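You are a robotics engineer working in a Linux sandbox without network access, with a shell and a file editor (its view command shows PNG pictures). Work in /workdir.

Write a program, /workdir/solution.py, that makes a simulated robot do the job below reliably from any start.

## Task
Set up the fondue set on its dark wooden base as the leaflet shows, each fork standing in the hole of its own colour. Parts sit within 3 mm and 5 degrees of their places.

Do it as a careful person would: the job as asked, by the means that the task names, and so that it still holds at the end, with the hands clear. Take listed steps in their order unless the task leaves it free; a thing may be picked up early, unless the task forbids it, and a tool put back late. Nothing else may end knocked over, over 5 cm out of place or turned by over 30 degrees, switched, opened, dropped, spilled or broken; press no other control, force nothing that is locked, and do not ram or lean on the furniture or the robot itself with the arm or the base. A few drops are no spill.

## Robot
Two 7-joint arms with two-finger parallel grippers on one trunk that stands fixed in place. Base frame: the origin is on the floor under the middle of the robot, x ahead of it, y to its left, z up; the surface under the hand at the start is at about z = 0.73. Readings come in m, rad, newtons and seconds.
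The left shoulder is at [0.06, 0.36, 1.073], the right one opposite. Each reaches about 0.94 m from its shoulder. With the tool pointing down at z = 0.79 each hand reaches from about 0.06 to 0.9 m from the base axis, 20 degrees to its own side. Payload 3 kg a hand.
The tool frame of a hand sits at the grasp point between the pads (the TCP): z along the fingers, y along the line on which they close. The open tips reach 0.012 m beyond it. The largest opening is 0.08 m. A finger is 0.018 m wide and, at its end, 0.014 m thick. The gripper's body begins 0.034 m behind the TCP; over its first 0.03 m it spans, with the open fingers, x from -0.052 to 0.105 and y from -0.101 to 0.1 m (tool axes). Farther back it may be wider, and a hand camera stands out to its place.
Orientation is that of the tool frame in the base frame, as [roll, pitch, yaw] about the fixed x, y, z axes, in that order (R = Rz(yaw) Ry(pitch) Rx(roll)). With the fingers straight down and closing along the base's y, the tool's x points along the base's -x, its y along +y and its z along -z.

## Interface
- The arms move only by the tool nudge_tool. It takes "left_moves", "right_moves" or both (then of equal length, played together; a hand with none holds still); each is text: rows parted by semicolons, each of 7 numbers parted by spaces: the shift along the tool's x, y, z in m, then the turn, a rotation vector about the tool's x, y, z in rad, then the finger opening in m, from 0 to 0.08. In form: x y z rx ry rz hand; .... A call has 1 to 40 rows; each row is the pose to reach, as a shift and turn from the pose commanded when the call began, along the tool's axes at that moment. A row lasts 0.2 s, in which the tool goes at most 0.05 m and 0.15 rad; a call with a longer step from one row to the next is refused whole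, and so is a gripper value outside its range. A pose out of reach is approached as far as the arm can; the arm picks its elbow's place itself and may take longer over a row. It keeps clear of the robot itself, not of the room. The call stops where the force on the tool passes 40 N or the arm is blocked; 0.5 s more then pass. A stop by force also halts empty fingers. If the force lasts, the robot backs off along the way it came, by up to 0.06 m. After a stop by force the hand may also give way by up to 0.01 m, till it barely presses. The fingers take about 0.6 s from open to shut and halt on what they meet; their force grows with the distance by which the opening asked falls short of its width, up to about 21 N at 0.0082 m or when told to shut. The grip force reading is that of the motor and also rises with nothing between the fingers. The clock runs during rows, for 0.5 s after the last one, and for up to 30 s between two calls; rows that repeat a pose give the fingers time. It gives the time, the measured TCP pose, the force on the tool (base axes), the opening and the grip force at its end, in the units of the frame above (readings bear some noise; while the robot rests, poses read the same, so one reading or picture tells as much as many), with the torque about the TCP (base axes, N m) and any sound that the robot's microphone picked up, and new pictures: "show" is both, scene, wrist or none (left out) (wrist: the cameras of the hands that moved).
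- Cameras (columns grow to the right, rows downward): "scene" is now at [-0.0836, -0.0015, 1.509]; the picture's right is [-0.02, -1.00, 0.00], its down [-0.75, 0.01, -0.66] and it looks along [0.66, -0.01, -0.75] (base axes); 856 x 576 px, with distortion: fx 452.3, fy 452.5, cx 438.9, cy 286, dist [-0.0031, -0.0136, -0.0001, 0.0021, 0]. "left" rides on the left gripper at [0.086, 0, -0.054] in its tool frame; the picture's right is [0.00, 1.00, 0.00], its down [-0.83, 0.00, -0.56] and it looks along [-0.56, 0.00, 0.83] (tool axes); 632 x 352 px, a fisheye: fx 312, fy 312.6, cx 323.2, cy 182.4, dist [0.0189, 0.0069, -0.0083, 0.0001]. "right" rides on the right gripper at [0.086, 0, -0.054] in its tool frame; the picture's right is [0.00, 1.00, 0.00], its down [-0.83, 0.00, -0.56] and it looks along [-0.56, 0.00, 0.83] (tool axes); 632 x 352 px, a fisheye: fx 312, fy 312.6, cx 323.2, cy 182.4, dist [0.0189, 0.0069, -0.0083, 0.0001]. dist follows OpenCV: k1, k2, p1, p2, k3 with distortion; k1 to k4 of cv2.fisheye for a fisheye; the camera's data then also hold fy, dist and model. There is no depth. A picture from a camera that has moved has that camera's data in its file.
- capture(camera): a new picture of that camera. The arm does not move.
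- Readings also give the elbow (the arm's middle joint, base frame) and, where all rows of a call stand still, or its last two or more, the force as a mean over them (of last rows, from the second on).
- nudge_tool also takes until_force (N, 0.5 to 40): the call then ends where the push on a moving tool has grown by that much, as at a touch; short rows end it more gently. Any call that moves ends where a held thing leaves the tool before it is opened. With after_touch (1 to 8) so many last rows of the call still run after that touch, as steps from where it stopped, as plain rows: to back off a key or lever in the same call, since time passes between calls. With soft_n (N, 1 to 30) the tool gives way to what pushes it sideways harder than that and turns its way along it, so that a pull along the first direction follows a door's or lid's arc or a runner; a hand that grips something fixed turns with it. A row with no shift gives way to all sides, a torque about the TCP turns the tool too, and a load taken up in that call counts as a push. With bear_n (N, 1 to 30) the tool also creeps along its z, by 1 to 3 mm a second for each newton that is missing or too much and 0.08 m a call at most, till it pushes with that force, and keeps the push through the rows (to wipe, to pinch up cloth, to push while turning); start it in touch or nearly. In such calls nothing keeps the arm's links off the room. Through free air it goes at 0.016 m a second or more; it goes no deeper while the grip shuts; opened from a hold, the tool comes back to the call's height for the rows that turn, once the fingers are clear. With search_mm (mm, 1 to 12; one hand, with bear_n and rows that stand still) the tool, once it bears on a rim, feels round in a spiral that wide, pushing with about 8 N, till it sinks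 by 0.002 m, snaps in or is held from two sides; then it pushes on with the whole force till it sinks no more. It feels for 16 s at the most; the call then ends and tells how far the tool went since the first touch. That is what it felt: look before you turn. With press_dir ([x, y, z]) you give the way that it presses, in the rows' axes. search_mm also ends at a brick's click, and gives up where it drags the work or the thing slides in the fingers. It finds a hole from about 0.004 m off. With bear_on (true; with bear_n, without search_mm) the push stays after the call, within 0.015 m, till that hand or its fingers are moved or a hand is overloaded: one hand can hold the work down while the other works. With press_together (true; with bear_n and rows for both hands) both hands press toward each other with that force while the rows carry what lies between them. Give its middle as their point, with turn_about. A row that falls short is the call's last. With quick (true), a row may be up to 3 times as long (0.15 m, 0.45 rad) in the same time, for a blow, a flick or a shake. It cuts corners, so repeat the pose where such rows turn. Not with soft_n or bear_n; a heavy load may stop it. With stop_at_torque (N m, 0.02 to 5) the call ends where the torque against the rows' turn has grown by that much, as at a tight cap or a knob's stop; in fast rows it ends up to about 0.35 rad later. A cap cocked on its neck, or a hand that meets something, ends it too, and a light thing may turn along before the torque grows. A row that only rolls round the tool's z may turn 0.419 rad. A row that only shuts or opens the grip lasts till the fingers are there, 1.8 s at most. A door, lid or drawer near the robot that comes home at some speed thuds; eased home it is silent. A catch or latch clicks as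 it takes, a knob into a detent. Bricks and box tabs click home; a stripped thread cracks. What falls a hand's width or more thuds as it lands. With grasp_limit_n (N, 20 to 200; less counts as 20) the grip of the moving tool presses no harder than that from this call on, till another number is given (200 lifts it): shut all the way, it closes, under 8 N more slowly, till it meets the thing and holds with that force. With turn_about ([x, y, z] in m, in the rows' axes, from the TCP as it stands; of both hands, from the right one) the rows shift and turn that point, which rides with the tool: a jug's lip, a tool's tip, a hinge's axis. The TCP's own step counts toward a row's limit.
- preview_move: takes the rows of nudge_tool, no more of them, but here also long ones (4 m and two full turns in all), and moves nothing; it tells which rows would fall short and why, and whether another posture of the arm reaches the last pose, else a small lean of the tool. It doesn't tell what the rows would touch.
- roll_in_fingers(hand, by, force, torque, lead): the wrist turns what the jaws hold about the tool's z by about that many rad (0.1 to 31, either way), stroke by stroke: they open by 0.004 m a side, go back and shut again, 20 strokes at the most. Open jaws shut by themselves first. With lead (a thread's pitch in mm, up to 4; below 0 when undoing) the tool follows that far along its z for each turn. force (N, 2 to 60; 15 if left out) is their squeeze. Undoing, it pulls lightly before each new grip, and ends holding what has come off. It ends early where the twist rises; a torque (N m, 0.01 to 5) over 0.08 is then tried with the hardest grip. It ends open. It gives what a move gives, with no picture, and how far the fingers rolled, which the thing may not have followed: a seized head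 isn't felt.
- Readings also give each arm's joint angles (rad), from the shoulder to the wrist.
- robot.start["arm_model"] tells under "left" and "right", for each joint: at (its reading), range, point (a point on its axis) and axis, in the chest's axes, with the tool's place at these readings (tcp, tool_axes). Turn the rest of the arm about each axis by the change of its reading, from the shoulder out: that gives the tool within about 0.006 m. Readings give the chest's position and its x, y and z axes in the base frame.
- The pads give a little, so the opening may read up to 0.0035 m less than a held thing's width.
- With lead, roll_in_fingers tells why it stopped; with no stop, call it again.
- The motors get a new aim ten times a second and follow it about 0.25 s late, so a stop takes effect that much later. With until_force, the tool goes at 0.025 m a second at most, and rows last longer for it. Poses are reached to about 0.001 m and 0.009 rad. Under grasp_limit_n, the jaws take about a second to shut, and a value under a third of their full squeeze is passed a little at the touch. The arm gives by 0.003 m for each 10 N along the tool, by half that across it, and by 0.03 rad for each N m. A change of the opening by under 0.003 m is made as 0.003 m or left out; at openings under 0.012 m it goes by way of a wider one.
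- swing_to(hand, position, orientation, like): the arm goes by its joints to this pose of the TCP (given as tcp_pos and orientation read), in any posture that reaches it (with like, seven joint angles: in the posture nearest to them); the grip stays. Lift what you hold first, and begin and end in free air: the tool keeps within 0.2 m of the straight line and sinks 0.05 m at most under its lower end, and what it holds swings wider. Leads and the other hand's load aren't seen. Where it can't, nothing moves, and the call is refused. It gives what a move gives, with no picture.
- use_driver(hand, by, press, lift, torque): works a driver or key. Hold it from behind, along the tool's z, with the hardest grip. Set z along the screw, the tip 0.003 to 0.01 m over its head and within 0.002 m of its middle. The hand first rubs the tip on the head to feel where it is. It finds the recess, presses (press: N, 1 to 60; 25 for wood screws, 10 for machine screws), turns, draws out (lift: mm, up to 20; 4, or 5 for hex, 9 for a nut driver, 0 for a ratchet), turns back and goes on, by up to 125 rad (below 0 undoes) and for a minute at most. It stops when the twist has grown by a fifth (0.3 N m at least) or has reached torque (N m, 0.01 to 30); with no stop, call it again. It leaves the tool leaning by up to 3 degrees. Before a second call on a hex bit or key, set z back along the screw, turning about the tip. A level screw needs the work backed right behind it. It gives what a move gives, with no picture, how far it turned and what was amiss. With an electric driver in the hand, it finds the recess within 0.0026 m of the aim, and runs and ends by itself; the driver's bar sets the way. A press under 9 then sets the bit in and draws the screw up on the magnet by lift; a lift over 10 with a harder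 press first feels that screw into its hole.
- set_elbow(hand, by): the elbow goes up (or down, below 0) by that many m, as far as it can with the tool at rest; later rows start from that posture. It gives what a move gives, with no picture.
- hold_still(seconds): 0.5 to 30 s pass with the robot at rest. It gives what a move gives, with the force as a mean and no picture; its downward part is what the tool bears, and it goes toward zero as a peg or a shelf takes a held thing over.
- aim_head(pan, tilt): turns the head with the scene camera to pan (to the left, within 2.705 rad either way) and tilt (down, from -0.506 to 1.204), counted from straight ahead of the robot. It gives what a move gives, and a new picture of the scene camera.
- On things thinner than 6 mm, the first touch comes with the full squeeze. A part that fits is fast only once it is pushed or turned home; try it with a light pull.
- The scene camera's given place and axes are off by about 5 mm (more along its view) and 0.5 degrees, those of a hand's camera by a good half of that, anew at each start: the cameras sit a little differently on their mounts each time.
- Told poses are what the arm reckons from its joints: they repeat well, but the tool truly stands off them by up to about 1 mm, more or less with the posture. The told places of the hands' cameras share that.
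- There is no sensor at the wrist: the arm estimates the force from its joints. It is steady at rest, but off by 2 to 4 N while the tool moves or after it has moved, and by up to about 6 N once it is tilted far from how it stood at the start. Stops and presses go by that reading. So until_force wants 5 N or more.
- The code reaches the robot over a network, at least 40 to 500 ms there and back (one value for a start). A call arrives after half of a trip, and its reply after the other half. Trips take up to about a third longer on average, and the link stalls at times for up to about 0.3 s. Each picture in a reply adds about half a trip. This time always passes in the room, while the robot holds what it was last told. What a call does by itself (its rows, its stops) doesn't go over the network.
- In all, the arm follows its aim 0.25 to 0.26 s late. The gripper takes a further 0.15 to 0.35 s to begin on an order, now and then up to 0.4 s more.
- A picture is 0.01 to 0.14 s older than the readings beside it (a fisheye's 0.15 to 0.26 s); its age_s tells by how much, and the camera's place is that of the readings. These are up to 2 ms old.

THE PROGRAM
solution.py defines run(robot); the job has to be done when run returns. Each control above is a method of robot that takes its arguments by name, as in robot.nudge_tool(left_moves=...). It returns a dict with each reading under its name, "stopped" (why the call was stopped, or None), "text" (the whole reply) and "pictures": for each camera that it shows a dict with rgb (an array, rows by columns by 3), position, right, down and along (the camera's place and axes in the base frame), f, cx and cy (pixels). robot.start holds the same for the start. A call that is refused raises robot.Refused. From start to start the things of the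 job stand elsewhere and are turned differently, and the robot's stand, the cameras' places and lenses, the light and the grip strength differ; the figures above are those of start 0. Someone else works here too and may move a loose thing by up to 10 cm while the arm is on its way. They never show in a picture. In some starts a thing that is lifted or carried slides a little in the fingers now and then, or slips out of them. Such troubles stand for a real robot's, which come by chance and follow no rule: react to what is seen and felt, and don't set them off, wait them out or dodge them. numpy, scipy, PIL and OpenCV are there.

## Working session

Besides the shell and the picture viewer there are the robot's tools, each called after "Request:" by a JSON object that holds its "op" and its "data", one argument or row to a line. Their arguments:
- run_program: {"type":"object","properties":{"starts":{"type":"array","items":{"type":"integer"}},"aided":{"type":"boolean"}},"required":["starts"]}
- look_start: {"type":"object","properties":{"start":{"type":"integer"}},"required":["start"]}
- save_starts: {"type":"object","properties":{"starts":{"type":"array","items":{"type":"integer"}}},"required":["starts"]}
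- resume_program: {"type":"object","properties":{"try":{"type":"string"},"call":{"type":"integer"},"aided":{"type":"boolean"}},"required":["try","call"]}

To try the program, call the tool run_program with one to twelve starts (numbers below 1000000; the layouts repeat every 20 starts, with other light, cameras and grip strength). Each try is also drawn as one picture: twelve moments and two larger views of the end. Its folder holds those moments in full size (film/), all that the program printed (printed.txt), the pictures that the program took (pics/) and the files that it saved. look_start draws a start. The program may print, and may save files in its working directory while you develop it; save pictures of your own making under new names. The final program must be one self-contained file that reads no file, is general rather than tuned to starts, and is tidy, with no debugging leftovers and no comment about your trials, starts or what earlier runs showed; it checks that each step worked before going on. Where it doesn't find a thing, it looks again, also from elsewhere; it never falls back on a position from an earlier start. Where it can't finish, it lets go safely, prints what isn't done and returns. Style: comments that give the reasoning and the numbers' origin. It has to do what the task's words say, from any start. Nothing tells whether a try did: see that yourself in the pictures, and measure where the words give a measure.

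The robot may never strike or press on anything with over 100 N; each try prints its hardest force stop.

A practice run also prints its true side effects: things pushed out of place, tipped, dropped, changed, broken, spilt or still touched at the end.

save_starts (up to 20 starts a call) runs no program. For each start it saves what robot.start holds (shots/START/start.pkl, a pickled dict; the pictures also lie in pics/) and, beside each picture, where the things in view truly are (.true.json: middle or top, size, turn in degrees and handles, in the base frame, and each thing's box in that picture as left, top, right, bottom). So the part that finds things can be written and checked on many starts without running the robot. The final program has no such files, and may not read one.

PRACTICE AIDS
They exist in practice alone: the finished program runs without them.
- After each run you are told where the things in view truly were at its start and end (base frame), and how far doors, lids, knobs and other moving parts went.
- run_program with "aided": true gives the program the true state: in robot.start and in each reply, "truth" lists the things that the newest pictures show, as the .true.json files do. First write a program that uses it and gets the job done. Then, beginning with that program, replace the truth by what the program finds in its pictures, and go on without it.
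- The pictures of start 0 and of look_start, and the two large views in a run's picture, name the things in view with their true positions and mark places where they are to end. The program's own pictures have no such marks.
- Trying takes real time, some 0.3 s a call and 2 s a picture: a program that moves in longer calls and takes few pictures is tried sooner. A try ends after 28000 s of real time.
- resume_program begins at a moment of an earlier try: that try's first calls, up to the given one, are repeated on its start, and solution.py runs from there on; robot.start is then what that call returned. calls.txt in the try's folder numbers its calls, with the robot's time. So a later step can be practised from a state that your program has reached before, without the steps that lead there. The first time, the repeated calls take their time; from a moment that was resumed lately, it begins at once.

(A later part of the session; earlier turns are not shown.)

Request:
{"op": "run_program", "data": {
  "starts": [1012,1013,1014,1015,1016,1017,1018,1019,1020,1021,1022,1023]
}}

```text
start 1012: the program ran to its end; ended at 664 s after 192 calls; force stops 0; side effects: none; picture: runs/052_start1012/film.png
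truly, at the start (base frame, m): burner cup middle [0.466, 0.21, 0.757], turned 140.0 degrees; burner crown middle [0.45, 0.106, 0.748], turned -153.0 degrees; stand leg middle [0.515, -0.1, 0.786], turned 90.0 degrees; stand leg middle [0.515, -0.145, 0.786], turned 90.0 degrees; stand leg middle [0.515, -0.19, 0.786], turned 90.0 degrees; pot ring middle [0.695, -0.38, 0.751], turned 90.0 degrees; cheese pot middle [0.669, 0.327, 0.779], turned -20.0 degrees; splash collar middle [0.537, -0.3, 0.751], turned 90.0 degrees; fondue fork middle [0.525, 0.303, 0.836], turned 90.0 degrees; fondue fork middle [0.525, 0.177, 0.836], turned 90.0 degrees; fondue fork middle [0.525, 0.345, 0.836], turned 90.0 degrees; fondue fork middle [0.525, 0.135, 0.836], turned 90.0 degrees; fondue fork middle [0.525, 0.261, 0.836], turned 90.0 degrees; fondue fork middle [0.525, 0.219, 0.836], turned 90.0 degrees; fondue parts board middle [0.615, -0.05, 0.749], turned 90.0 degrees; fondue base middle [0.677, -0.05, 0.761], turned 90.0 degrees
truly, at the end (base frame, m): burner cup middle [0.678, -0.05, 0.767], turned 111.0 degrees; burner crown middle [0.677, -0.05, 0.79], turned -150.0 degrees; stand leg middle [0.706, -0.101, 0.794], turned 91.0 degrees; stand leg middle [0.618, -0.05, 0.794], turned 90.0 degrees; pot ring middle [0.677, -0.05, 0.833], turned -150.0 degrees; cheese pot middle [0.676, -0.051, 0.871], turned -91.0 degrees; splash collar middle [0.678, -0.051, 0.915], turned 103.0 degrees; fondue fork middle [0.727, -0.177, 0.846], turned 90.0 degrees; fondue fork middle [0.677, -0.177, 0.846], turned 90.0 degrees; fondue fork middle [0.627, -0.177, 0.846], turned -90.0 degrees; fondue fork middle [0.727, 0.077, 0.846], turned 90.0 degrees; fondue fork middle [0.677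, 0.077, 0.846], turned 90.0 degrees; fondue fork middle [0.627, 0.077, 0.846], turned 90.0 degrees; teal t-shirt middle [0.418, 0.628, 0.752], its own corners (two of the hem, then the upper outer ends) [[0.376, 0.648, 0.731], [0.411, 0.614, 0.752], [0.334, 0.695, 0.733], [0.386, 0.554, 0.731]], the middle of its top edge [0.518, 0.706, 0.734], 24% lying open

start 1013: the program ran to its end; ended at 905 s after 266 calls; force stops 0; side effects: none; picture: runs/052_start1013/film.png
truly, at the start (base frame, m): burner cup middle [0.467, 0.183, 0.757], turned -133.0 degrees; burner crown middle [0.438, 0.014, 0.747], turned 125.0 degrees; stand leg middle [0.515, -0.1, 0.786], turned 90.0 degrees; stand leg middle [0.515, -0.145, 0.786], turned 90.0 degrees; stand leg middle [0.515, -0.19, 0.786], turned 90.0 degrees; pot ring middle [0.695, -0.38, 0.751], turned 90.0 degrees; cheese pot middle [0.715, 0.303, 0.779], turned 54.0 degrees; splash collar middle [0.537, -0.3, 0.751], turned 90.0 degrees; fondue fork middle [0.525, 0.303, 0.836], turned 90.0 degrees; fondue fork middle [0.525, 0.177, 0.836], turned 90.0 degrees; fondue fork middle [0.525, 0.345, 0.836], turned 90.0 degrees; fondue fork middle [0.525, 0.135, 0.836], turned 90.0 degrees; fondue fork middle [0.525, 0.261, 0.836], turned 90.0 degrees; fondue fork middle [0.525, 0.219, 0.836], turned 90.0 degrees; fondue leaflet middle [0.35, -0.25, 0.863], turned 90.0 degrees; fondue parts board middle [0.615, -0.05, 0.749], turned 90.0 degrees
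truly, at the end (base frame, m): burner cup middle [0.676, -0.05, 0.767], turned -152.0 degrees; burner crown middle [0.675, -0.05, 0.79], turned 61.0 degrees; stand leg middle [0.706, -0.101, 0.794], turned 90.0 degrees; stand leg middle [0.618, -0.05, 0.794], turned 90.0 degrees; pot ring middle [0.676, -0.05, 0.833], turned -150.0 degrees; cheese pot middle [0.676, -0.05, 0.871], turned 91.0 degrees; splash collar middle [0.677, -0.05, 0.915], turned 119.0 degrees; fondue fork middle [0.727, -0.177, 0.846], turned 90.0 degrees; fondue fork middle [0.677, -0.177, 0.846], turned 90.0 degrees; fondue fork middle [0.627, -0.177, 0.846], turned -90.0 degrees; fondue fork middle [0.727, 0.077, 0.846], turned 90.0 degrees; fondue fork middle [0.677, 0.077, 0.846], turned -90.0 degrees; fondue fork middle [0.626, 0.078, 0.846], turned 90.0 degrees; teal t-shirt middle [0.418, 0.628, 0.752], its own corners (two of the hem, then the upper outer ends) [[0.376, 0.648, 0.731], [0.411, 0.614, 0.752], [0.334, 0.695, 0.733], [0.386, 0.554, 0.731]], the middle of its top edge [0.517, 0.706, 0.734], 24% lying open
cup: stopped in row 16 (right hand): the held thing left the tool; the commanded pose is now the measured one
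fork: stopped in row 9 (left hand): the held thing left the tool; the commanded pose is now the measured one

start 1014: the program ran to its end; ended at 989 s after 290 calls; force stops 0; side effects: none; picture: runs/052_start1014/film.png
truly, at the start (base frame, m): burner cup middle [0.59, -0.081, 0.757], turned 36.0 degrees; burner crown middle [0.48, -0.016, 0.742], turned 96.0 degrees; stand leg middle [0.565, -0.15, 0.786], turned 90.0 degrees; stand leg middle [0.565, -0.195, 0.786], turned 90.0 degrees; stand leg middle [0.565, -0.24, 0.786], turned 90.0 degrees; pot ring middle [0.745, -0.43, 0.751], turned 90.0 degrees; cheese pot middle [0.803, 0.189, 0.779], turned 26.0 degrees; splash collar middle [0.587, -0.35, 0.751], turned 90.0 degrees; fondue fork middle [0.575, 0.253, 0.836], turned 90.0 degrees; fondue fork middle [0.575, 0.127, 0.836], turned 90.0 degrees; fondue fork middle [0.575, 0.295, 0.836], turned 90.0 degrees; fondue fork middle [0.575, 0.085, 0.836], turned 90.0 degrees; fondue fork middle [0.575, 0.211, 0.836], turned 90.0 degrees; fondue fork middle [0.575, 0.169, 0.836], turned 90.0 degrees; fondue leaflet middle [0.4, -0.3, 0.863], turned 90.0 degrees; peg middle [0.41, 0.2, 0.738], turned 174.0 degrees
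truly, at the end (base frame, m): burner cup middle [0.727, -0.099, 0.767], turned 29.0 degrees; burner crown middle [0.728, -0.099, 0.79], turned 29.0 degrees; stand leg middle [0.757, -0.049, 0.794], turned 173.0 degrees; stand leg middle [0.756, -0.151, 0.794], turned 113.0 degrees; stand leg middle [0.668, -0.1, 0.794], turned 98.0 degrees; pot ring middle [0.726, -0.1, 0.833], turned -150.0 degrees; cheese pot middle [0.728, -0.1, 0.871], turned 90.0 degrees; splash collar middle [0.727, -0.1, 0.915], turned 99.0 degrees; fondue fork middle [0.777, -0.227, 0.846], turned 91.0 degrees; fondue fork middle [0.727, -0.227, 0.846], turned 90.0 degrees; fondue fork middle [0.677, -0.226, 0.846], turned 90.0 degrees; fondue fork middle [0.777, 0.027, 0.846], turned 90.0 degrees; fondue fork middle [0.726, 0.027, 0.846], turned 90.0 degrees; fondue fork middle [0.677, 0.027, 0.846], turned -90.0 degrees; teal t-shirt middle [0.468, 0.578, 0.752], its own corners (two of the hem, then the upper outer ends) [[0.426, 0.598, 0.731], [0.461, 0.564, 0.752], [0.384, 0.645, 0.733], [0.436, 0.504, 0.731]], the middle of its top edge [0.567, 0.656, 0.734], 24% lying open; fondue leaflet middle [0.4, -0.3, 0.863], turned 90.0 degrees
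fork: the fork has slid too far in the fingers to be carried
fork: the fork has slid too far in the fingers to be carried
fork: stopped in row 6 (right hand): the held thing left the tool; the commanded pose is now the measured one

start 1015: the program ran to its end; ended at 1094 s after 292 calls; force stops 0; side effects: none; picture: runs/052_start1015/film.png
truly, at the start (base frame, m): burner cup middle [0.481, 0.031, 0.752], turned -64.0 degrees; burner crown middle [0.594, 0.059, 0.751], turned -144.0 degrees; stand leg middle [0.565, -0.1, 0.786], turned 90.0 degrees; stand leg middle [0.565, -0.145, 0.786], turned 90.0 degrees; stand leg middle [0.565, -0.19, 0.786], turned 90.0 degrees; pot ring middle [0.745, -0.38, 0.751], turned 90.0 degrees; cheese pot middle [0.828, 0.233, 0.778], turned -165.0 degrees; splash collar middle [0.587, -0.3, 0.751], turned 90.0 degrees; fondue fork middle [0.575, 0.303, 0.836], turned 90.0 degrees; fondue fork middle [0.575, 0.177, 0.836], turned 90.0 degrees; fondue fork middle [0.575, 0.345, 0.836], turned 90.0 degrees; fondue fork middle [0.575, 0.135, 0.836], turned 90.0 degrees; fondue fork middle [0.575, 0.261, 0.836], turned 90.0 degrees; fondue fork middle [0.575, 0.219, 0.836], turned 90.0 degrees; fondue leaflet middle [0.4, -0.25, 0.863], turned 90.0 degrees; fondue parts board middle [0.665, -0.05, 0.749], turned 90.0 degrees
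truly, at the end (base frame, m): burner cup middle [0.727, -0.049, 0.767], turned -2.0 degrees; burner crown middle [0.727, -0.049, 0.79], turned -180.0 degrees; stand leg middle [0.757, 0.001, 0.794], turned -157.0 degrees; stand leg middle [0.756, -0.101, 0.794], turned 151.0 degrees; stand leg middle [0.668, -0.049, 0.794], turned -72.0 degrees; pot ring middle [0.727, -0.049, 0.833], turned -150.0 degrees; cheese pot middle [0.727, -0.049, 0.871], turned -90.0 degrees; splash collar middle [0.727, -0.049, 0.915], turned 80.0 degrees; fondue fork middle [0.777, -0.176, 0.846], turned -90.0 degrees; fondue fork middle [0.727, -0.176, 0.846], turned 90.0 degrees; fondue fork middle [0.677, -0.177, 0.846], turned -90.0 degrees; fondue fork middle [0.777, 0.077, 0.846], turned 90.0 degrees; fondue fork middle [0.727, 0.077, 0.846], turned 90.0 degrees; fondue fork middle [0.677, 0.077, 0.846], turned 90.0 degrees; teal t-shirt middle [0.468, 0.628, 0.752], its own corners (two of the hem, then the upper outer ends) [[0.426, 0.648, 0.731], [0.461, 0.614, 0.752], [0.384, 0.695, 0.733], [0.436, 0.554, 0.731]], the middle of its top edge [0.567, 0.706, 0.734], 24% lying open
cup: stopped in row 10 (right hand): the held thing left the tool; the commanded pose is now the measured one
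leg: stopped in row 9 (right hand): the held thing left the tool; the commanded pose is now the measured one
collar: stopped in row 6 (right hand): the held thing left the tool; the commanded pose is now the measured one
fork: the fork has slid too far in the fingers to be carried

start 1016: the program ran to its end; ended at 915 s after 244 calls; force stops 0; side effects: none; picture: runs/052_start1016/film.png
truly, at the start (base frame, m): burner cup middle [0.553, 0.081, 0.756], turned 30.0 degrees; burner crown middle [0.648, 0.016, 0.751], turned 106.0 degrees; stand leg middle [0.615, -0.1, 0.786], turned 90.0 degrees; stand leg middle [0.615, -0.145, 0.786], turned 90.0 degrees; stand leg middle [0.615, -0.19, 0.786], turned 90.0 degrees; pot ring middle [0.795, -0.38, 0.751], turned 90.0 degrees; cheese pot middle [0.82, 0.277, 0.779], turned 87.0 degrees; splash collar middle [0.637, -0.3, 0.751], turned 90.0 degrees; fondue fork middle [0.625, 0.303, 0.836], turned 90.0 degrees; fondue fork middle [0.625, 0.177, 0.836], turned 90.0 degrees; fondue fork middle [0.625, 0.345, 0.836], turned 90.0 degrees; fondue fork middle [0.625, 0.135, 0.836], turned 90.0 degrees; fondue fork middle [0.625, 0.261, 0.836], turned 90.0 degrees; fondue fork middle [0.625, 0.219, 0.836], turned 90.0 degrees; fondue leaflet middle [0.45, -0.25, 0.863], turned 90.0 degrees; peg middle [0.455, 0.305, 0.738], turned -175.0 degrees
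truly, at the end (base frame, m): burner cup middle [0.778, -0.05, 0.767], turned -54.0 degrees; burner crown middle [0.777, -0.05, 0.79], turned 30.0 degrees; stand leg middle [0.807, 0.001, 0.794], turned -112.0 degrees; stand leg middle [0.807, -0.101, 0.794], turned -164.0 degrees; stand leg middle [0.718, -0.05, 0.794], turned 90.0 degrees; pot ring middle [0.778, -0.05, 0.833], turned -150.0 degrees; cheese pot middle [0.777, -0.05, 0.871], turned 90.0 degrees; splash collar middle [0.779, -0.05, 0.915], turned -180.0 degrees; fondue fork middle [0.827, -0.176, 0.846], turned 90.0 degrees; fondue fork middle [0.777, 0.078, 0.846], turned 90.0 degrees; fondue fork middle [0.727, -0.176, 0.846], turned 90.0 degrees; fondue fork middle [0.827, 0.077, 0.846], turned -90.0 degrees; fondue fork middle [0.777, -0.177, 0.846], turned 90.0 degrees; fondue fork middle [0.727, 0.077, 0.846], turned 90.0 degrees; teal t-shirt middle [0.518, 0.628, 0.752], its own corners (two of the hem, then the upper outer ends) [[0.476, 0.648, 0.731], [0.511, 0.614, 0.752], [0.434, 0.695, 0.733], [0.486, 0.554, 0.731]], the middle of its top edge [0.617, 0.706, 0.734], 24% lying open

start 1017: the program ran to its end; ended at 668 s after 205 calls; force stops 0; side effects: none; picture: runs/052_start1017/film.png
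truly, at the start (base frame, m): burner cup middle [0.557, -0.079, 0.757], turned 9.0 degrees; burner crown middle [0.439, -0.018, 0.747], turned -55.0 degrees; stand leg middle [0.515, -0.15, 0.786], turned 90.0 degrees; stand leg middle [0.515, -0.195, 0.786], turned 90.0 degrees; stand leg middle [0.515, -0.24, 0.786], turned 90.0 degrees; pot ring middle [0.695, -0.43, 0.751], turned 90.0 degrees; cheese pot middle [0.75, 0.181, 0.779], turned 7.0 degrees; splash collar middle [0.537, -0.35, 0.751], turned 90.0 degrees; fondue fork middle [0.525, 0.253, 0.836], turned 90.0 degrees; fondue fork middle [0.525, 0.127, 0.836], turned 90.0 degrees; fondue fork middle [0.525, 0.295, 0.836], turned 90.0 degrees; fondue fork middle [0.525, 0.085, 0.836], turned 90.0 degrees; fondue fork middle [0.525, 0.211, 0.836], turned 90.0 degrees; fondue fork middle [0.525, 0.169, 0.836], turned 90.0 degrees; fondue leaflet middle [0.35, -0.3, 0.863], turned 90.0 degrees; fondue parts board middle [0.615, -0.1, 0.749], turned 90.0 degrees
truly, at the end (base frame, m): burner cup middle [0.677, -0.1, 0.767], turned 7.0 degrees; burner crown middle [0.677, -0.1, 0.79], turned -90.0 degrees; stand leg middle [0.706, -0.151, 0.794], turned 82.0 degrees; stand leg middle [0.618, -0.1, 0.794], turned 98.0 degrees; pot ring middle [0.676, -0.1, 0.833], turned -150.0 degrees; cheese pot middle [0.677, -0.1, 0.871], turned 91.0 degrees; splash collar middle [0.677, -0.099, 0.915], turned 113.0 degrees; fondue fork middle [0.727, -0.227, 0.846], turned 90.0 degrees; fondue fork middle [0.677, -0.227, 0.846], turned 90.0 degrees; fondue fork middle [0.627, -0.227, 0.846], turned -90.0 degrees; fondue fork middle [0.727, 0.027, 0.846], turned 90.0 degrees; fondue fork middle [0.677, 0.027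, 0.846], turned 90.0 degrees; fondue fork middle [0.627, 0.027, 0.846], turned 90.0 degrees; teal t-shirt middle [0.418, 0.578, 0.752], its own corners (two of the hem, then the upper outer ends) [[0.376, 0.598, 0.731], [0.411, 0.564, 0.752], [0.334, 0.645, 0.733], [0.386, 0.504, 0.731]], the middle of its top edge [0.518, 0.656, 0.734], 24% lying open; fondue leaflet middle [0.35, -0.3, 0.863], turned 90.0 degrees
cup: stopped in row 5 (right hand): the held thing left the tool; the commanded pose is now the measured one

start 1018: the program ran to its end; ended at 694 s after 203 calls; force stops 0; side effects: none; picture: runs/052_start1018/film.png
truly, at the start (base frame, m): burner cup middle [0.454, 0.238, 0.756], turned 128.0 degrees; burner crown middle [0.497, 0.06, 0.751], turned 149.0 degrees; stand leg middle [0.515, -0.1, 0.786], turned 90.0 degrees; stand leg middle [0.515, -0.145, 0.786], turned 90.0 degrees; stand leg middle [0.515, -0.19, 0.786], turned 90.0 degrees; pot ring middle [0.695, -0.38, 0.751], turned 90.0 degrees; cheese pot middle [0.708, 0.3, 0.779], turned -31.0 degrees; splash collar middle [0.537, -0.3, 0.751], turned 90.0 degrees; fondue fork middle [0.525, 0.303, 0.836], turned 90.0 degrees; fondue fork middle [0.525, 0.177, 0.836], turned 90.0 degrees; fondue fork middle [0.525, 0.345, 0.836], turned 90.0 degrees; fondue fork middle [0.525, 0.135, 0.836], turned 90.0 degrees; fondue fork middle [0.525, 0.261, 0.836], turned 90.0 degrees; fondue fork middle [0.525, 0.219, 0.836], turned 90.0 degrees; fondue leaflet middle [0.35, -0.25, 0.863], turned 90.0 degrees; fondue parts board middle [0.615, -0.05, 0.749], turned 90.0 degrees
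truly, at the end (base frame, m): burner cup middle [0.678, -0.049, 0.767], turned 145.0 degrees; burner crown middle [0.678, -0.049, 0.79], turned 150.0 degrees; stand leg middle [0.706, -0.101, 0.794], turned 90.0 degrees; stand leg middle [0.618, -0.049, 0.794], turned 90.0 degrees; pot ring middle [0.677, -0.05, 0.833], turned -151.0 degrees; cheese pot middle [0.679, -0.05, 0.871], turned -90.0 degrees; splash collar middle [0.678, -0.049, 0.915], turned 116.0 degrees; fondue fork middle [0.727, -0.176, 0.846], turned 90.0 degrees; fondue fork middle [0.677, -0.177, 0.846], turned 90.0 degrees; fondue fork middle [0.627, -0.177, 0.846], turned 90.0 degrees; fondue fork middle [0.727, 0.077, 0.846], turned 90.0 degrees; fondue fork middle [0.677, 0.077, 0.846], turned 90.0 degrees; fondue fork middle [0.627, 0.078, 0.846], turned 90.0 degrees; teal t-shirt middle [0.418, 0.628, 0.752], its own corners (two of the hem, then the upper outer ends) [[0.376, 0.648, 0.731], [0.411, 0.614, 0.752], [0.334, 0.695, 0.733], [0.386, 0.554, 0.731]], the middle of its top edge [0.517, 0.706, 0.734], 24% lying open
fork: stopped in row 6 (left hand): the held thing left the tool; the commanded pose is now the measured one

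start 1019: the program ran to its end; ended at 887 s after 259 calls; force stops 0; side effects: none; picture: runs/052_start1019/film.png
truly, at the start (base frame, m): burner cup middle [0.586, 0.106, 0.757], turned 97.0 degrees; burner crown middle [0.543, -0.064, 0.751], turned 143.0 degrees; stand leg middle [0.515, -0.15, 0.786], turned 90.0 degrees; stand leg middle [0.515, -0.195, 0.786], turned 90.0 degrees; stand leg middle [0.515, -0.24, 0.786], turned 90.0 degrees; pot ring middle [0.695, -0.43, 0.751], turned 90.0 degrees; cheese pot middle [0.652, 0.262, 0.779], turned -164.0 degrees; splash collar middle [0.537, -0.35, 0.751], turned 90.0 degrees; fondue fork middle [0.525, 0.253, 0.836], turned 90.0 degrees; fondue fork middle [0.525, 0.127, 0.836], turned 90.0 degrees; fondue fork middle [0.525, 0.295, 0.836], turned 90.0 degrees; fondue fork middle [0.525, 0.085, 0.836], turned 90.0 degrees; fondue fork middle [0.525, 0.211, 0.836], turned 90.0 degrees; fondue fork middle [0.525, 0.169, 0.836], turned 90.0 degrees; fondue base middle [0.677, -0.1, 0.761], turned 90.0 degrees; fondue parts board middle [0.615, -0.1, 0.749], turned 90.0 degrees
truly, at the end (base frame, m): burner cup middle [0.677, -0.1, 0.767], turned 103.0 degrees; burner crown middle [0.677, -0.101, 0.79], turned 149.0 degrees; stand leg middle [0.706, -0.151, 0.794], turned 91.0 degrees; stand leg middle [0.618, -0.1, 0.794], turned 98.0 degrees; pot ring middle [0.677, -0.1, 0.833], turned -150.0 degrees; cheese pot middle [0.677, -0.1, 0.871], turned 90.0 degrees; splash collar middle [0.677, -0.101, 0.915], turned 104.0 degrees; fondue fork middle [0.727, -0.227, 0.846], turned 89.0 degrees; fondue fork middle [0.678, -0.226, 0.846], turned 90.0 degrees; fondue fork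 middle [0.627, -0.227, 0.846], turned -90.0 degrees; fondue fork middle [0.727, 0.027, 0.846], turned 90.0 degrees; fondue fork middle [0.677, 0.028, 0.846], turned 90.0 degrees; fondue fork middle [0.627, 0.027, 0.846], turned 90.0 degrees; teal t-shirt middle [0.418, 0.578, 0.752], its own corners (two of the hem, then the upper outer ends) [[0.376, 0.598, 0.731], [0.411, 0.564, 0.752], [0.334, 0.645, 0.733], [0.386, 0.504, 0.731]], the middle of its top edge [0.517, 0.656, 0.734], 24% lying open; fondue leaflet middle [0.35, -0.3, 0.863], turned 90.0 degrees

start 1020: the program ran to its end; ended at 762 s after 212 calls; force stops 0; side effects: none; picture: runs/052_start1020/film.png
truly, at the start (base frame, m): burner cup middle [0.447, 0.09, 0.754], turned -26.0 degrees; burner crown middle [0.525, -0.07, 0.751], turned 90.0 degrees; stand leg middle [0.515, -0.15, 0.786], turned 90.0 degrees; stand leg middle [0.515, -0.195, 0.786], turned 90.0 degrees; stand leg middle [0.515, -0.24, 0.786], turned 90.0 degrees; pot ring middle [0.695, -0.43, 0.751], turned 90.0 degrees; cheese pot middle [0.647, 0.211, 0.779], turned -169.0 degrees; splash collar middle [0.537, -0.35, 0.751], turned 90.0 degrees; fondue fork middle [0.525, 0.253, 0.836], turned 90.0 degrees; fondue fork middle [0.525, 0.127, 0.836], turned 90.0 degrees; fondue fork middle [0.525, 0.295, 0.836], turned 90.0 degrees; fondue fork middle [0.525, 0.085, 0.836], turned 90.0 degrees; fondue fork middle [0.525, 0.211, 0.836], turned 90.0 degrees; fondue fork middle [0.525, 0.169, 0.836], turned 90.0 degrees; fondue base middle [0.677, -0.1, 0.761], turned 90.0 degrees; fondue parts board middle [0.615, -0.1, 0.749], turned 90.0 degrees
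truly, at the end (base frame, m): burner cup middle [0.677, -0.1, 0.767], turned -19.0 degrees; burner crown middle [0.676, -0.1, 0.79], turned 91.0 degrees; stand leg middle [0.706, -0.151, 0.794], turned 93.0 degrees; stand leg middle [0.618, -0.1, 0.794], turned 101.0 degrees; pot ring middle [0.677, -0.1, 0.833], turned -150.0 degrees; cheese pot middle [0.677, -0.099, 0.871], turned 90.0 degrees; splash collar middle [0.677, -0.1, 0.915], turned 105.0 degrees; fondue fork middle [0.727, -0.227, 0.846], turned 90.0 degrees; fondue fork middle [0.677, -0.226, 0.846], turned 90.0 degrees; fondue fork middle [0.627, -0.227, 0.846], turned -90.0 degrees; fondue fork middle [0.727, 0.028, 0.846], turned 90.0 degrees; fondue fork middle [0.677, 0.028, 0.846], turned 90.0 degrees; fondue fork middle [0.627, 0.027, 0.846], turned 90.0 degrees; teal t-shirt middle [0.418, 0.578, 0.752], its own corners (two of the hem, then the upper outer ends) [[0.376, 0.598, 0.731], [0.411, 0.564, 0.752], [0.334, 0.645, 0.733], [0.386, 0.504, 0.731]], the middle of its top edge [0.517, 0.656, 0.734], 24% lying open; fondue leaflet middle [0.35, -0.3, 0.863], turned 90.0 degrees
leg: the leg has slid too far in the fingers to be carried
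leg: the leg slipped out

start 1021: the program ran to its end; ended at 650 s after 192 calls; force stops 0; side effects: none; picture: runs/052_start1021/film.png
truly, at the start (base frame, m): burner cup middle [0.485, 0.174, 0.753], turned -177.0 degrees; burner crown middle [0.558, -0.161, 0.751], turned 37.0 degrees; stand leg middle [0.565, -0.25, 0.786], turned 90.0 degrees; stand leg middle [0.565, -0.295, 0.786], turned 90.0 degrees; stand leg middle [0.565, -0.34, 0.786], turned 90.0 degrees; pot ring middle [0.745, -0.53, 0.751], turned 90.0 degrees; cheese pot middle [0.785, 0.111, 0.779], turned 134.0 degrees; splash collar middle [0.587, -0.45, 0.751], turned 90.0 degrees; fondue fork middle [0.575, 0.153, 0.836], turned 90.0 degrees; fondue fork middle [0.575, 0.027, 0.836], turned 90.0 degrees; fondue fork middle [0.575, 0.195, 0.836], turned 90.0 degrees; fondue fork middle [0.575, -0.015, 0.836], turned 90.0 degrees; fondue fork middle [0.575, 0.111, 0.836], turned 90.0 degrees; fondue fork middle [0.575, 0.069, 0.836], turned 90.0 degrees; fondue leaflet middle [0.4, -0.4, 0.863], turned 90.0 degrees; fondue parts board middle [0.665, -0.2, 0.749], turned 90.0 degrees
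truly, at the end (base frame, m): burner cup middle [0.727, -0.2, 0.767], turned 169.0 degrees; burner crown middle [0.727, -0.199, 0.79], turned 30.0 degrees; stand leg middle [0.757, -0.149, 0.794], turned 113.0 degrees; stand leg middle [0.756, -0.251, 0.794], turned 82.0 degrees; stand leg middle [0.668, -0.2, 0.794], turned 96.0 degrees; pot ring middle [0.726, -0.2, 0.833], turned -150.0 degrees; cheese pot middle [0.727, -0.199, 0.871], turned 90.0 degrees; splash collar middle [0.727, -0.2, 0.915], turned 90.0 degrees; fondue fork middle [0.777, -0.327, 0.846], turned 90.0 degrees; fondue fork middle [0.727, -0.327, 0.846], turned 90.0 degrees; fondue fork middle [0.677, -0.327, 0.846], turned 90.0 degrees; fondue fork middle [0.777, -0.073, 0.846], turned 90.0 degrees; fondue fork middle [0.727, -0.073, 0.846], turned 90.0 degrees; fondue fork middle [0.677, -0.073, 0.846], turned 90.0 degrees; fondue leaflet middle [0.4, -0.4, 0.863], turned 90.0 degrees; teal t-shirt middle [0.468, 0.478, 0.752], its own corners (two of the hem, then the upper outer ends) [[0.426, 0.498, 0.731], [0.461, 0.464, 0.752], [0.384, 0.545, 0.733], [0.436, 0.404, 0.731]], the middle of its top edge [0.568, 0.556, 0.734], 24% lying open
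collar: the fingers closed on 0.0 mm, not on the collar

start 1022: the program ran to its end; ended at 701 s after 195 calls; force stops 0; side effects: none; picture: runs/052_start1022/film.png
truly, at the start (base frame, m): burner cup middle [0.517, 0.054, 0.757], turned -14.0 degrees; burner crown middle [0.493, -0.062, 0.747], turned -62.0 degrees; stand leg middle [0.565, -0.2, 0.786], turned 90.0 degrees; stand leg middle [0.565, -0.245, 0.786], turned 90.0 degrees; stand leg middle [0.565, -0.29, 0.786], turned 90.0 degrees; pot ring middle [0.745, -0.48, 0.751], turned 90.0 degrees; cheese pot middle [0.737, 0.11, 0.779], turned 102.0 degrees; splash collar middle [0.587, -0.4, 0.751], turned 90.0 degrees; fondue fork middle [0.575, 0.203, 0.836], turned 90.0 degrees; fondue fork middle [0.575, 0.077, 0.836], turned 90.0 degrees; fondue fork middle [0.575, 0.245, 0.836], turned 90.0 degrees; fondue fork middle [0.575, 0.035, 0.836], turned 90.0 degrees; fondue fork middle [0.575, 0.161, 0.836], turned 90.0 degrees; fondue fork middle [0.575, 0.119, 0.836], turned 90.0 degrees; fondue leaflet middle [0.398, -0.364, 0.863], turned 90.0 degrees; fondue parts board middle [0.665, -0.15, 0.749], turned 90.0 degrees
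truly, at the end (base frame, m): burner cup middle [0.727, -0.15, 0.767], turned -22.0 degrees; burner crown middle [0.726, -0.15, 0.79], turned -119.0 degrees; stand leg middle [0.757, -0.099, 0.794], turned 150.0 degrees; stand leg middle [0.757, -0.201, 0.794], turned 90.0 degrees; stand leg middle [0.668, -0.15, 0.794], turned 97.0 degrees; pot ring middle [0.727, -0.151, 0.833], turned -150.0 degrees; cheese pot middle [0.728, -0.151, 0.871], turned -90.0 degrees; splash collar middle [0.728, -0.151, 0.915], turned 107.0 degrees; fondue fork middle [0.777, -0.277, 0.846], turned 90.0 degrees; fondue fork middle [0.727, -0.277, 0.846], turned 90.0 degrees; fondue fork middle [0.677, -0.277, 0.846], turned 90.0 degrees; fondue fork middle [0.777, -0.023, 0.846], turned 90.0 degrees; fondue fork middle [0.727, -0.023, 0.846], turned 90.0 degrees; fondue fork middle [0.677, -0.023, 0.846], turned 90.0 degrees; teal t-shirt middle [0.468, 0.528, 0.752], its own corners (two of the hem, then the upper outer ends) [[0.426, 0.548, 0.731], [0.461, 0.514, 0.752], [0.384, 0.595, 0.733], [0.436, 0.454, 0.731]], the middle of its top edge [0.568, 0.606, 0.734], 24% lying open; fondue leaflet middle [0.398, -0.364, 0.863], turned 90.0 degrees

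start 1023: the program ran to its end; ended at 614 s after 190 calls; force stops 0; side effects: none; picture: runs/052_start1023/film.png
truly, at the start (base frame, m): burner cup middle [0.463, 0.13, 0.757], turned -61.0 degrees; burner crown middle [0.551, -0.088, 0.751], turned -102.0 degrees; stand leg middle [0.515, -0.2, 0.786], turned 90.0 degrees; stand leg middle [0.515, -0.245, 0.786], turned 90.0 degrees; stand leg middle [0.515, -0.29, 0.786], turned 90.0 degrees; pot ring middle [0.695, -0.48, 0.751], turned 90.0 degrees; cheese pot middle [0.656, 0.201, 0.779], turned -174.0 degrees; splash collar middle [0.537, -0.4, 0.751], turned 90.0 degrees; fondue fork middle [0.525, 0.203, 0.836], turned 90.0 degrees; fondue fork middle [0.525, 0.077, 0.836], turned 90.0 degrees; fondue fork middle [0.525, 0.245, 0.836], turned 90.0 degrees; fondue fork middle [0.525, 0.035, 0.836], turned 90.0 degrees; fondue fork middle [0.525, 0.161, 0.836], turned 90.0 degrees; fondue fork middle [0.525, 0.119, 0.836], turned 90.0 degrees; fondue parts board middle [0.615, -0.15, 0.749], turned 90.0 degrees; fondue base middle [0.677, -0.15, 0.761], turned 90.0 degrees
truly, at the end (base frame, m): burner cup middle [0.677, -0.149, 0.767], turned -98.0 degrees; burner crown middle [0.677, -0.149, 0.79], turned -30.0 degrees; stand leg middle [0.706, -0.201, 0.794], turned 52.0 degrees; stand leg middle [0.618, -0.15, 0.794], turned 92.0 degrees; pot ring middle [0.677, -0.15, 0.833], turned -150.0 degrees; cheese pot middle [0.678, -0.151, 0.871], turned -89.0 degrees; splash collar middle [0.678, -0.151, 0.915], turned 113.0 degrees; fondue fork middle [0.727, -0.277, 0.846], turned 90.0 degrees; fondue fork middle [0.677, -0.277, 0.846], turned 90.0 degrees; fondue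 fork middle [0.627, -0.277, 0.846], turned 90.0 degrees; fondue fork middle [0.727, -0.022, 0.846], turned 90.0 degrees; fondue fork middle [0.677, -0.022, 0.846], turned 90.0 degrees; fondue fork middle [0.627, -0.023, 0.846], turned 90.0 degrees; teal t-shirt middle [0.418, 0.528, 0.752], its own corners (two of the hem, then the upper outer ends) [[0.376, 0.548, 0.731], [0.411, 0.514, 0.752], [0.334, 0.595, 0.733], [0.386, 0.454, 0.731]], the middle of its top edge [0.517, 0.606, 0.734], 24% lying open; fondue leaflet middle [0.344, -0.413, 0.863], turned 90.0 degrees
```

View /workdir/runs/052_start1016/film.png

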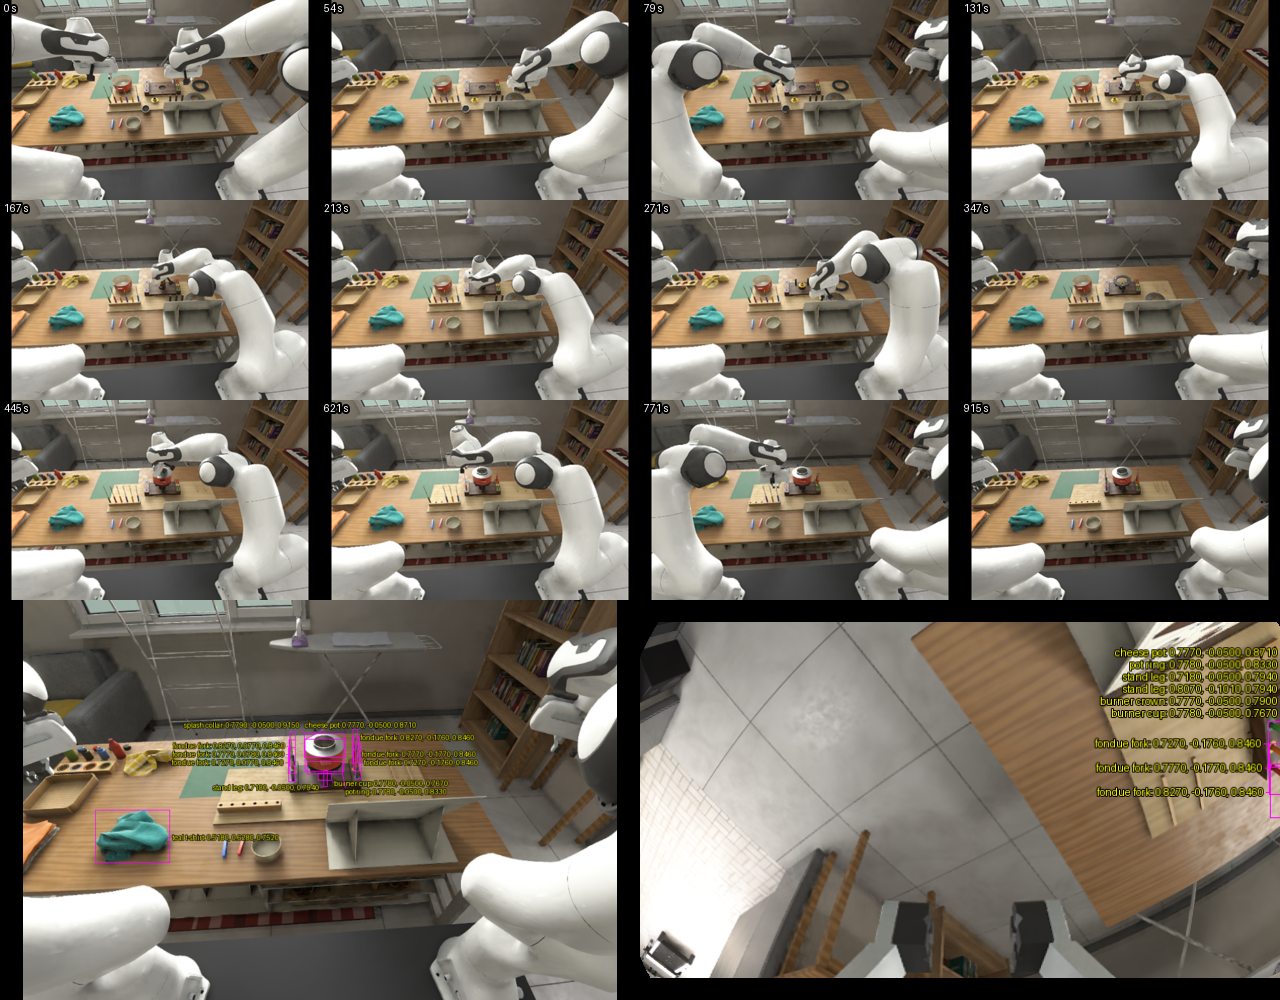

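```bash
cd /workdir; ls runs/052_start1016/pics | grep png | tr '\n' ' '; grep -n "def tint_of" -A8 src/*.py; grep -n "def colours" -A12 src/*.py;  grep -n "def balance" -A12 src/*.py; grep -n "cast" src/*.py
```

```text
000_left.png 000_right.png 000_scene.png 002_left.png 006_right.png 007_scene.png 008_right.png 010_right.png 011_right.png 015_left.png 017_left.png 019_left.png 020_left.png 022_left.png 023_left.png 028_right.png 033_right.png 034_right.png 036_right.png 037_right.png 042_right.png 046_right.png 050_right.png 053_right.png 054_right.png 056_right.png 061_right.png 063_right.png 067_right.png 070_right.png 071_right.png 072_right.png 077_right.png 080_right.png 083_right.png 084_right.png 086_right.png 087_right.png 092_right.png 093_right.png 097_right.png 098_right.png 099_right.png 100_right.png 105_right.png 107_right.png 108_right.png 112_right.png 113_right.png 114_right.png 115_right.png 116_right.png 121_right.png 125_left.png 128_left.png 129_left.png 131_left.png 132_left.png 136_left.png 139_right.png 141_right.png 144_right.png 146_right.png 147_right.png 148_right.png 150_right.png 151_right.png 152_right.png 157_right.png 160_left.png 164_left.png 165_left.png 166_left.png 167_left.png 168_left.png 169_left.png 174_left.png 178_right.png 182_right.png 183_right.png 184_right.png 185_right.png 190_right.png 192_left.png 195_left.png 196_left.png 198_left.png 199_left.png 203_left.png 205_right.png 209_right.png 210_right.png 211_right.png 212_right.png 217_right.png 219_left.png 222_left.png 223_left.png 224_left.png 225_left.png 230_left.png 232_right.png 235_right.png 237_right.png 238_right.png 239_right.png 243_right.png 245_left.png 249_left.png 251_left.png 252_left.png 253_left.png 254_left.png 258_left.png 261_left.png 264_left.png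 265_left.png 266_left.png 267_left.png 271_left.png 272_left.png 276_left.png 277_left.png 278_left.png 279_left.png 283_left.png 284_left.png 286_right.png 289_right.png src/10_core.py:247:def tint_of(colours):
src/10_core.py-248-    """How colours depart from grey, whatever their brightness; the 10 added keep grain out."""
src/10_core.py-249-    logs = np.log(colours + 10)
src/10_core.py-250-    return logs - logs.mean(-1, keepdims=True)
src/10_core.py-251-
src/10_core.py-252-
src/10_core.py-253-# An edge's contrast is the colour weighting that rises from its inner side to its outer side.
src/10_core.py-254-# One whose weights sum to zero is a hue: then any step counts, provided that the tint rises so.
src/10_core.py-255-ANY = np.zeros(3)
src/10_core.py:235:    def colours(self, points):
src/10_core.py-236-        """The colours of those points that are in sight."""
src/10_core.py-237-        return self.read(self.project(points[self.sees(points)]))
src/10_core.py-238-
src/10_core.py-239-    def balance(self, points, colour):
src/10_core.py-240-        """Takes out the cast of camera and light, by points of known colour, and gives it."""
src/10_core.py-241-        cast = (np.median(self.read(self.project(points)), 0) + 1) / colour
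src/10_core.py-242-        cast /= cast.mean()
src/10_core.py-243-        self.smooth = self.smooth / np.float32(cast)
src/10_core.py-244-        return cast
src/10_core.py-245-
src/10_core.py-246-
src/10_core.py-247-def tint_of(colours):
src/10_core.py:239:    def balance(self, points, colour):
src/10_core.py-240-        """Takes out the cast of camera and light, by points of known colour, and gives it."""
src/10_core.py-241-        cast = (np.median(self.read(self.project(points)), 0) + 1) / colour
src/10_core.py-242-        cast /= cast.mean()
src/10_core.py-243-        self.smooth = self.smooth / np.float32(cast)
src/10_core.py-244-        return cast
src/10_core.py-245-
src/10_core.py-246-
src/10_core.py-247-def tint_of(colours):
src/10_core.py-248-    """How colours depart from grey, whatever their brightness; the 10 added keep grain out."""
src/10_core.py-249-    logs = np.log(colours + 10)
src/10_core.py-250-    return logs - logs.mean(-1, keepdims=True)
src/10_core.py-251-
src/10_core.py:174:    def __init__(self, picture, cast=1):
src/10_core.py:176:        self.smooth = cv2.GaussianBlur(self.rgb, (0, 0), 0.7) / np.float32(cast)
src/10_core.py:240:        """Takes out the cast of camera and light, by points of known colour, and gives it."""
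src/10_core.py:241:        cast = (np.median(self.read(self.project(points)), 0) + 1) / colour
src/10_core.py:242:        cast /= cast.mean()
src/10_core.py:243:        self.smooth = self.smooth / np.float32(cast)
src/10_core.py:244:        return cast
src/10_core.py:268:            np.broadcast_to(a, self.points.shape) for a in (tangents, outward, contrast))
src/20_space.py:199:        self.mount_error, self.mount_support, self.cast = Pose(), 0.0, np.ones(3)
src/20_space.py:283:        view = View(picture, self.cast)
src/20_space.py:292:        tell its colour cast."""
src/20_space.py:297:        self.cast = self.cast * view.balance(shanks, np.ones(3))
src/50_moves.py:178:    R = np.broadcast_to(R, (*p.shape, 3))
src/50_moves.py:271:        R = np.broadcast_to(R, (*p.shape, 3))
src/60_job.py:28:        self.head_error, self.head_cast = Pose(), np.ones(3)
src/60_job.py:65:        view = View(self.robot.capture(camera="scene")["pictures"]["scene"], self.head_cast)
src/60_job.py:89:        self.head_cast = self.head_cast * view.balance(base(BARE_BOARD), BOARD_COLOUR)
```

```bash
cd /workdir; ls; ls runs | tail -30; ls runs/052_start1016 runs/052_start1016/pics | head -80; cmp solution.py solution_final_v2.py && echo same
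```

```text
__pycache__
dev
pics
runs
shots
solution.py
solution_final_v1.py
solution_final_v2.py
src
src_ctx10
src_ctx11
src_ctx12
src_ctx13
src_ctx14
src_ctx15
src_ctx16
src_ctx17
src_ctx18
src_ctx5
src_ctx6
src_ctx8
src_ctx9
start0
tools_truth.py
048_start1000
048_start1001
048_start1002
048_start1003
048_start1004
048_start1005
048_start1006
048_start1007
048_start1008
048_start1009
048_start1010
048_start1011
049_start1001
050_start628
051_start1001
051_start604
051_start612
051_start628
052_start1012
052_start1013
052_start1014
052_start1015
052_start1016
052_start1017
052_start1018
052_start1019
052_start1020
052_start1021
052_start1022
052_start1023
runs/052_start1016:
calls.txt
film
film.png
pics
printed.txt
solution.py

runs/052_start1016/pics:
000_left.json
000_left.png
000_right.json
000_right.png
000_scene.json
000_scene.png
002_left.json
002_left.png
006_right.json
006_right.png
007_scene.json
007_scene.png
008_right.json
008_right.png
010_right.json
010_right.png
011_right.json
011_right.png
015_left.json
015_left.png
017_left.json
017_left.png
019_left.json
019_left.png
020_left.json
020_left.png
022_left.json
022_left.png
023_left.json
023_left.png
028_right.json
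028_right.png
033_right.json
033_right.png
034_right.json
034_right.png
036_right.json
036_right.png
037_right.json
037_right.png
042_right.json
042_right.png
046_right.json
046_right.png
050_right.json
050_right.png
053_right.json
053_right.png
054_right.json
054_right.png
056_right.json
056_right.png
061_right.json
061_right.png
063_right.json
063_right.png
067_right.json
067_right.png
070_right.json
070_right.png
071_right.json
071_right.png
072_right.json
072_right.png
077_right.json
077_right.png
080_right.json
080_right.png
083_right.json
083_right.png
084_right.json
same
```

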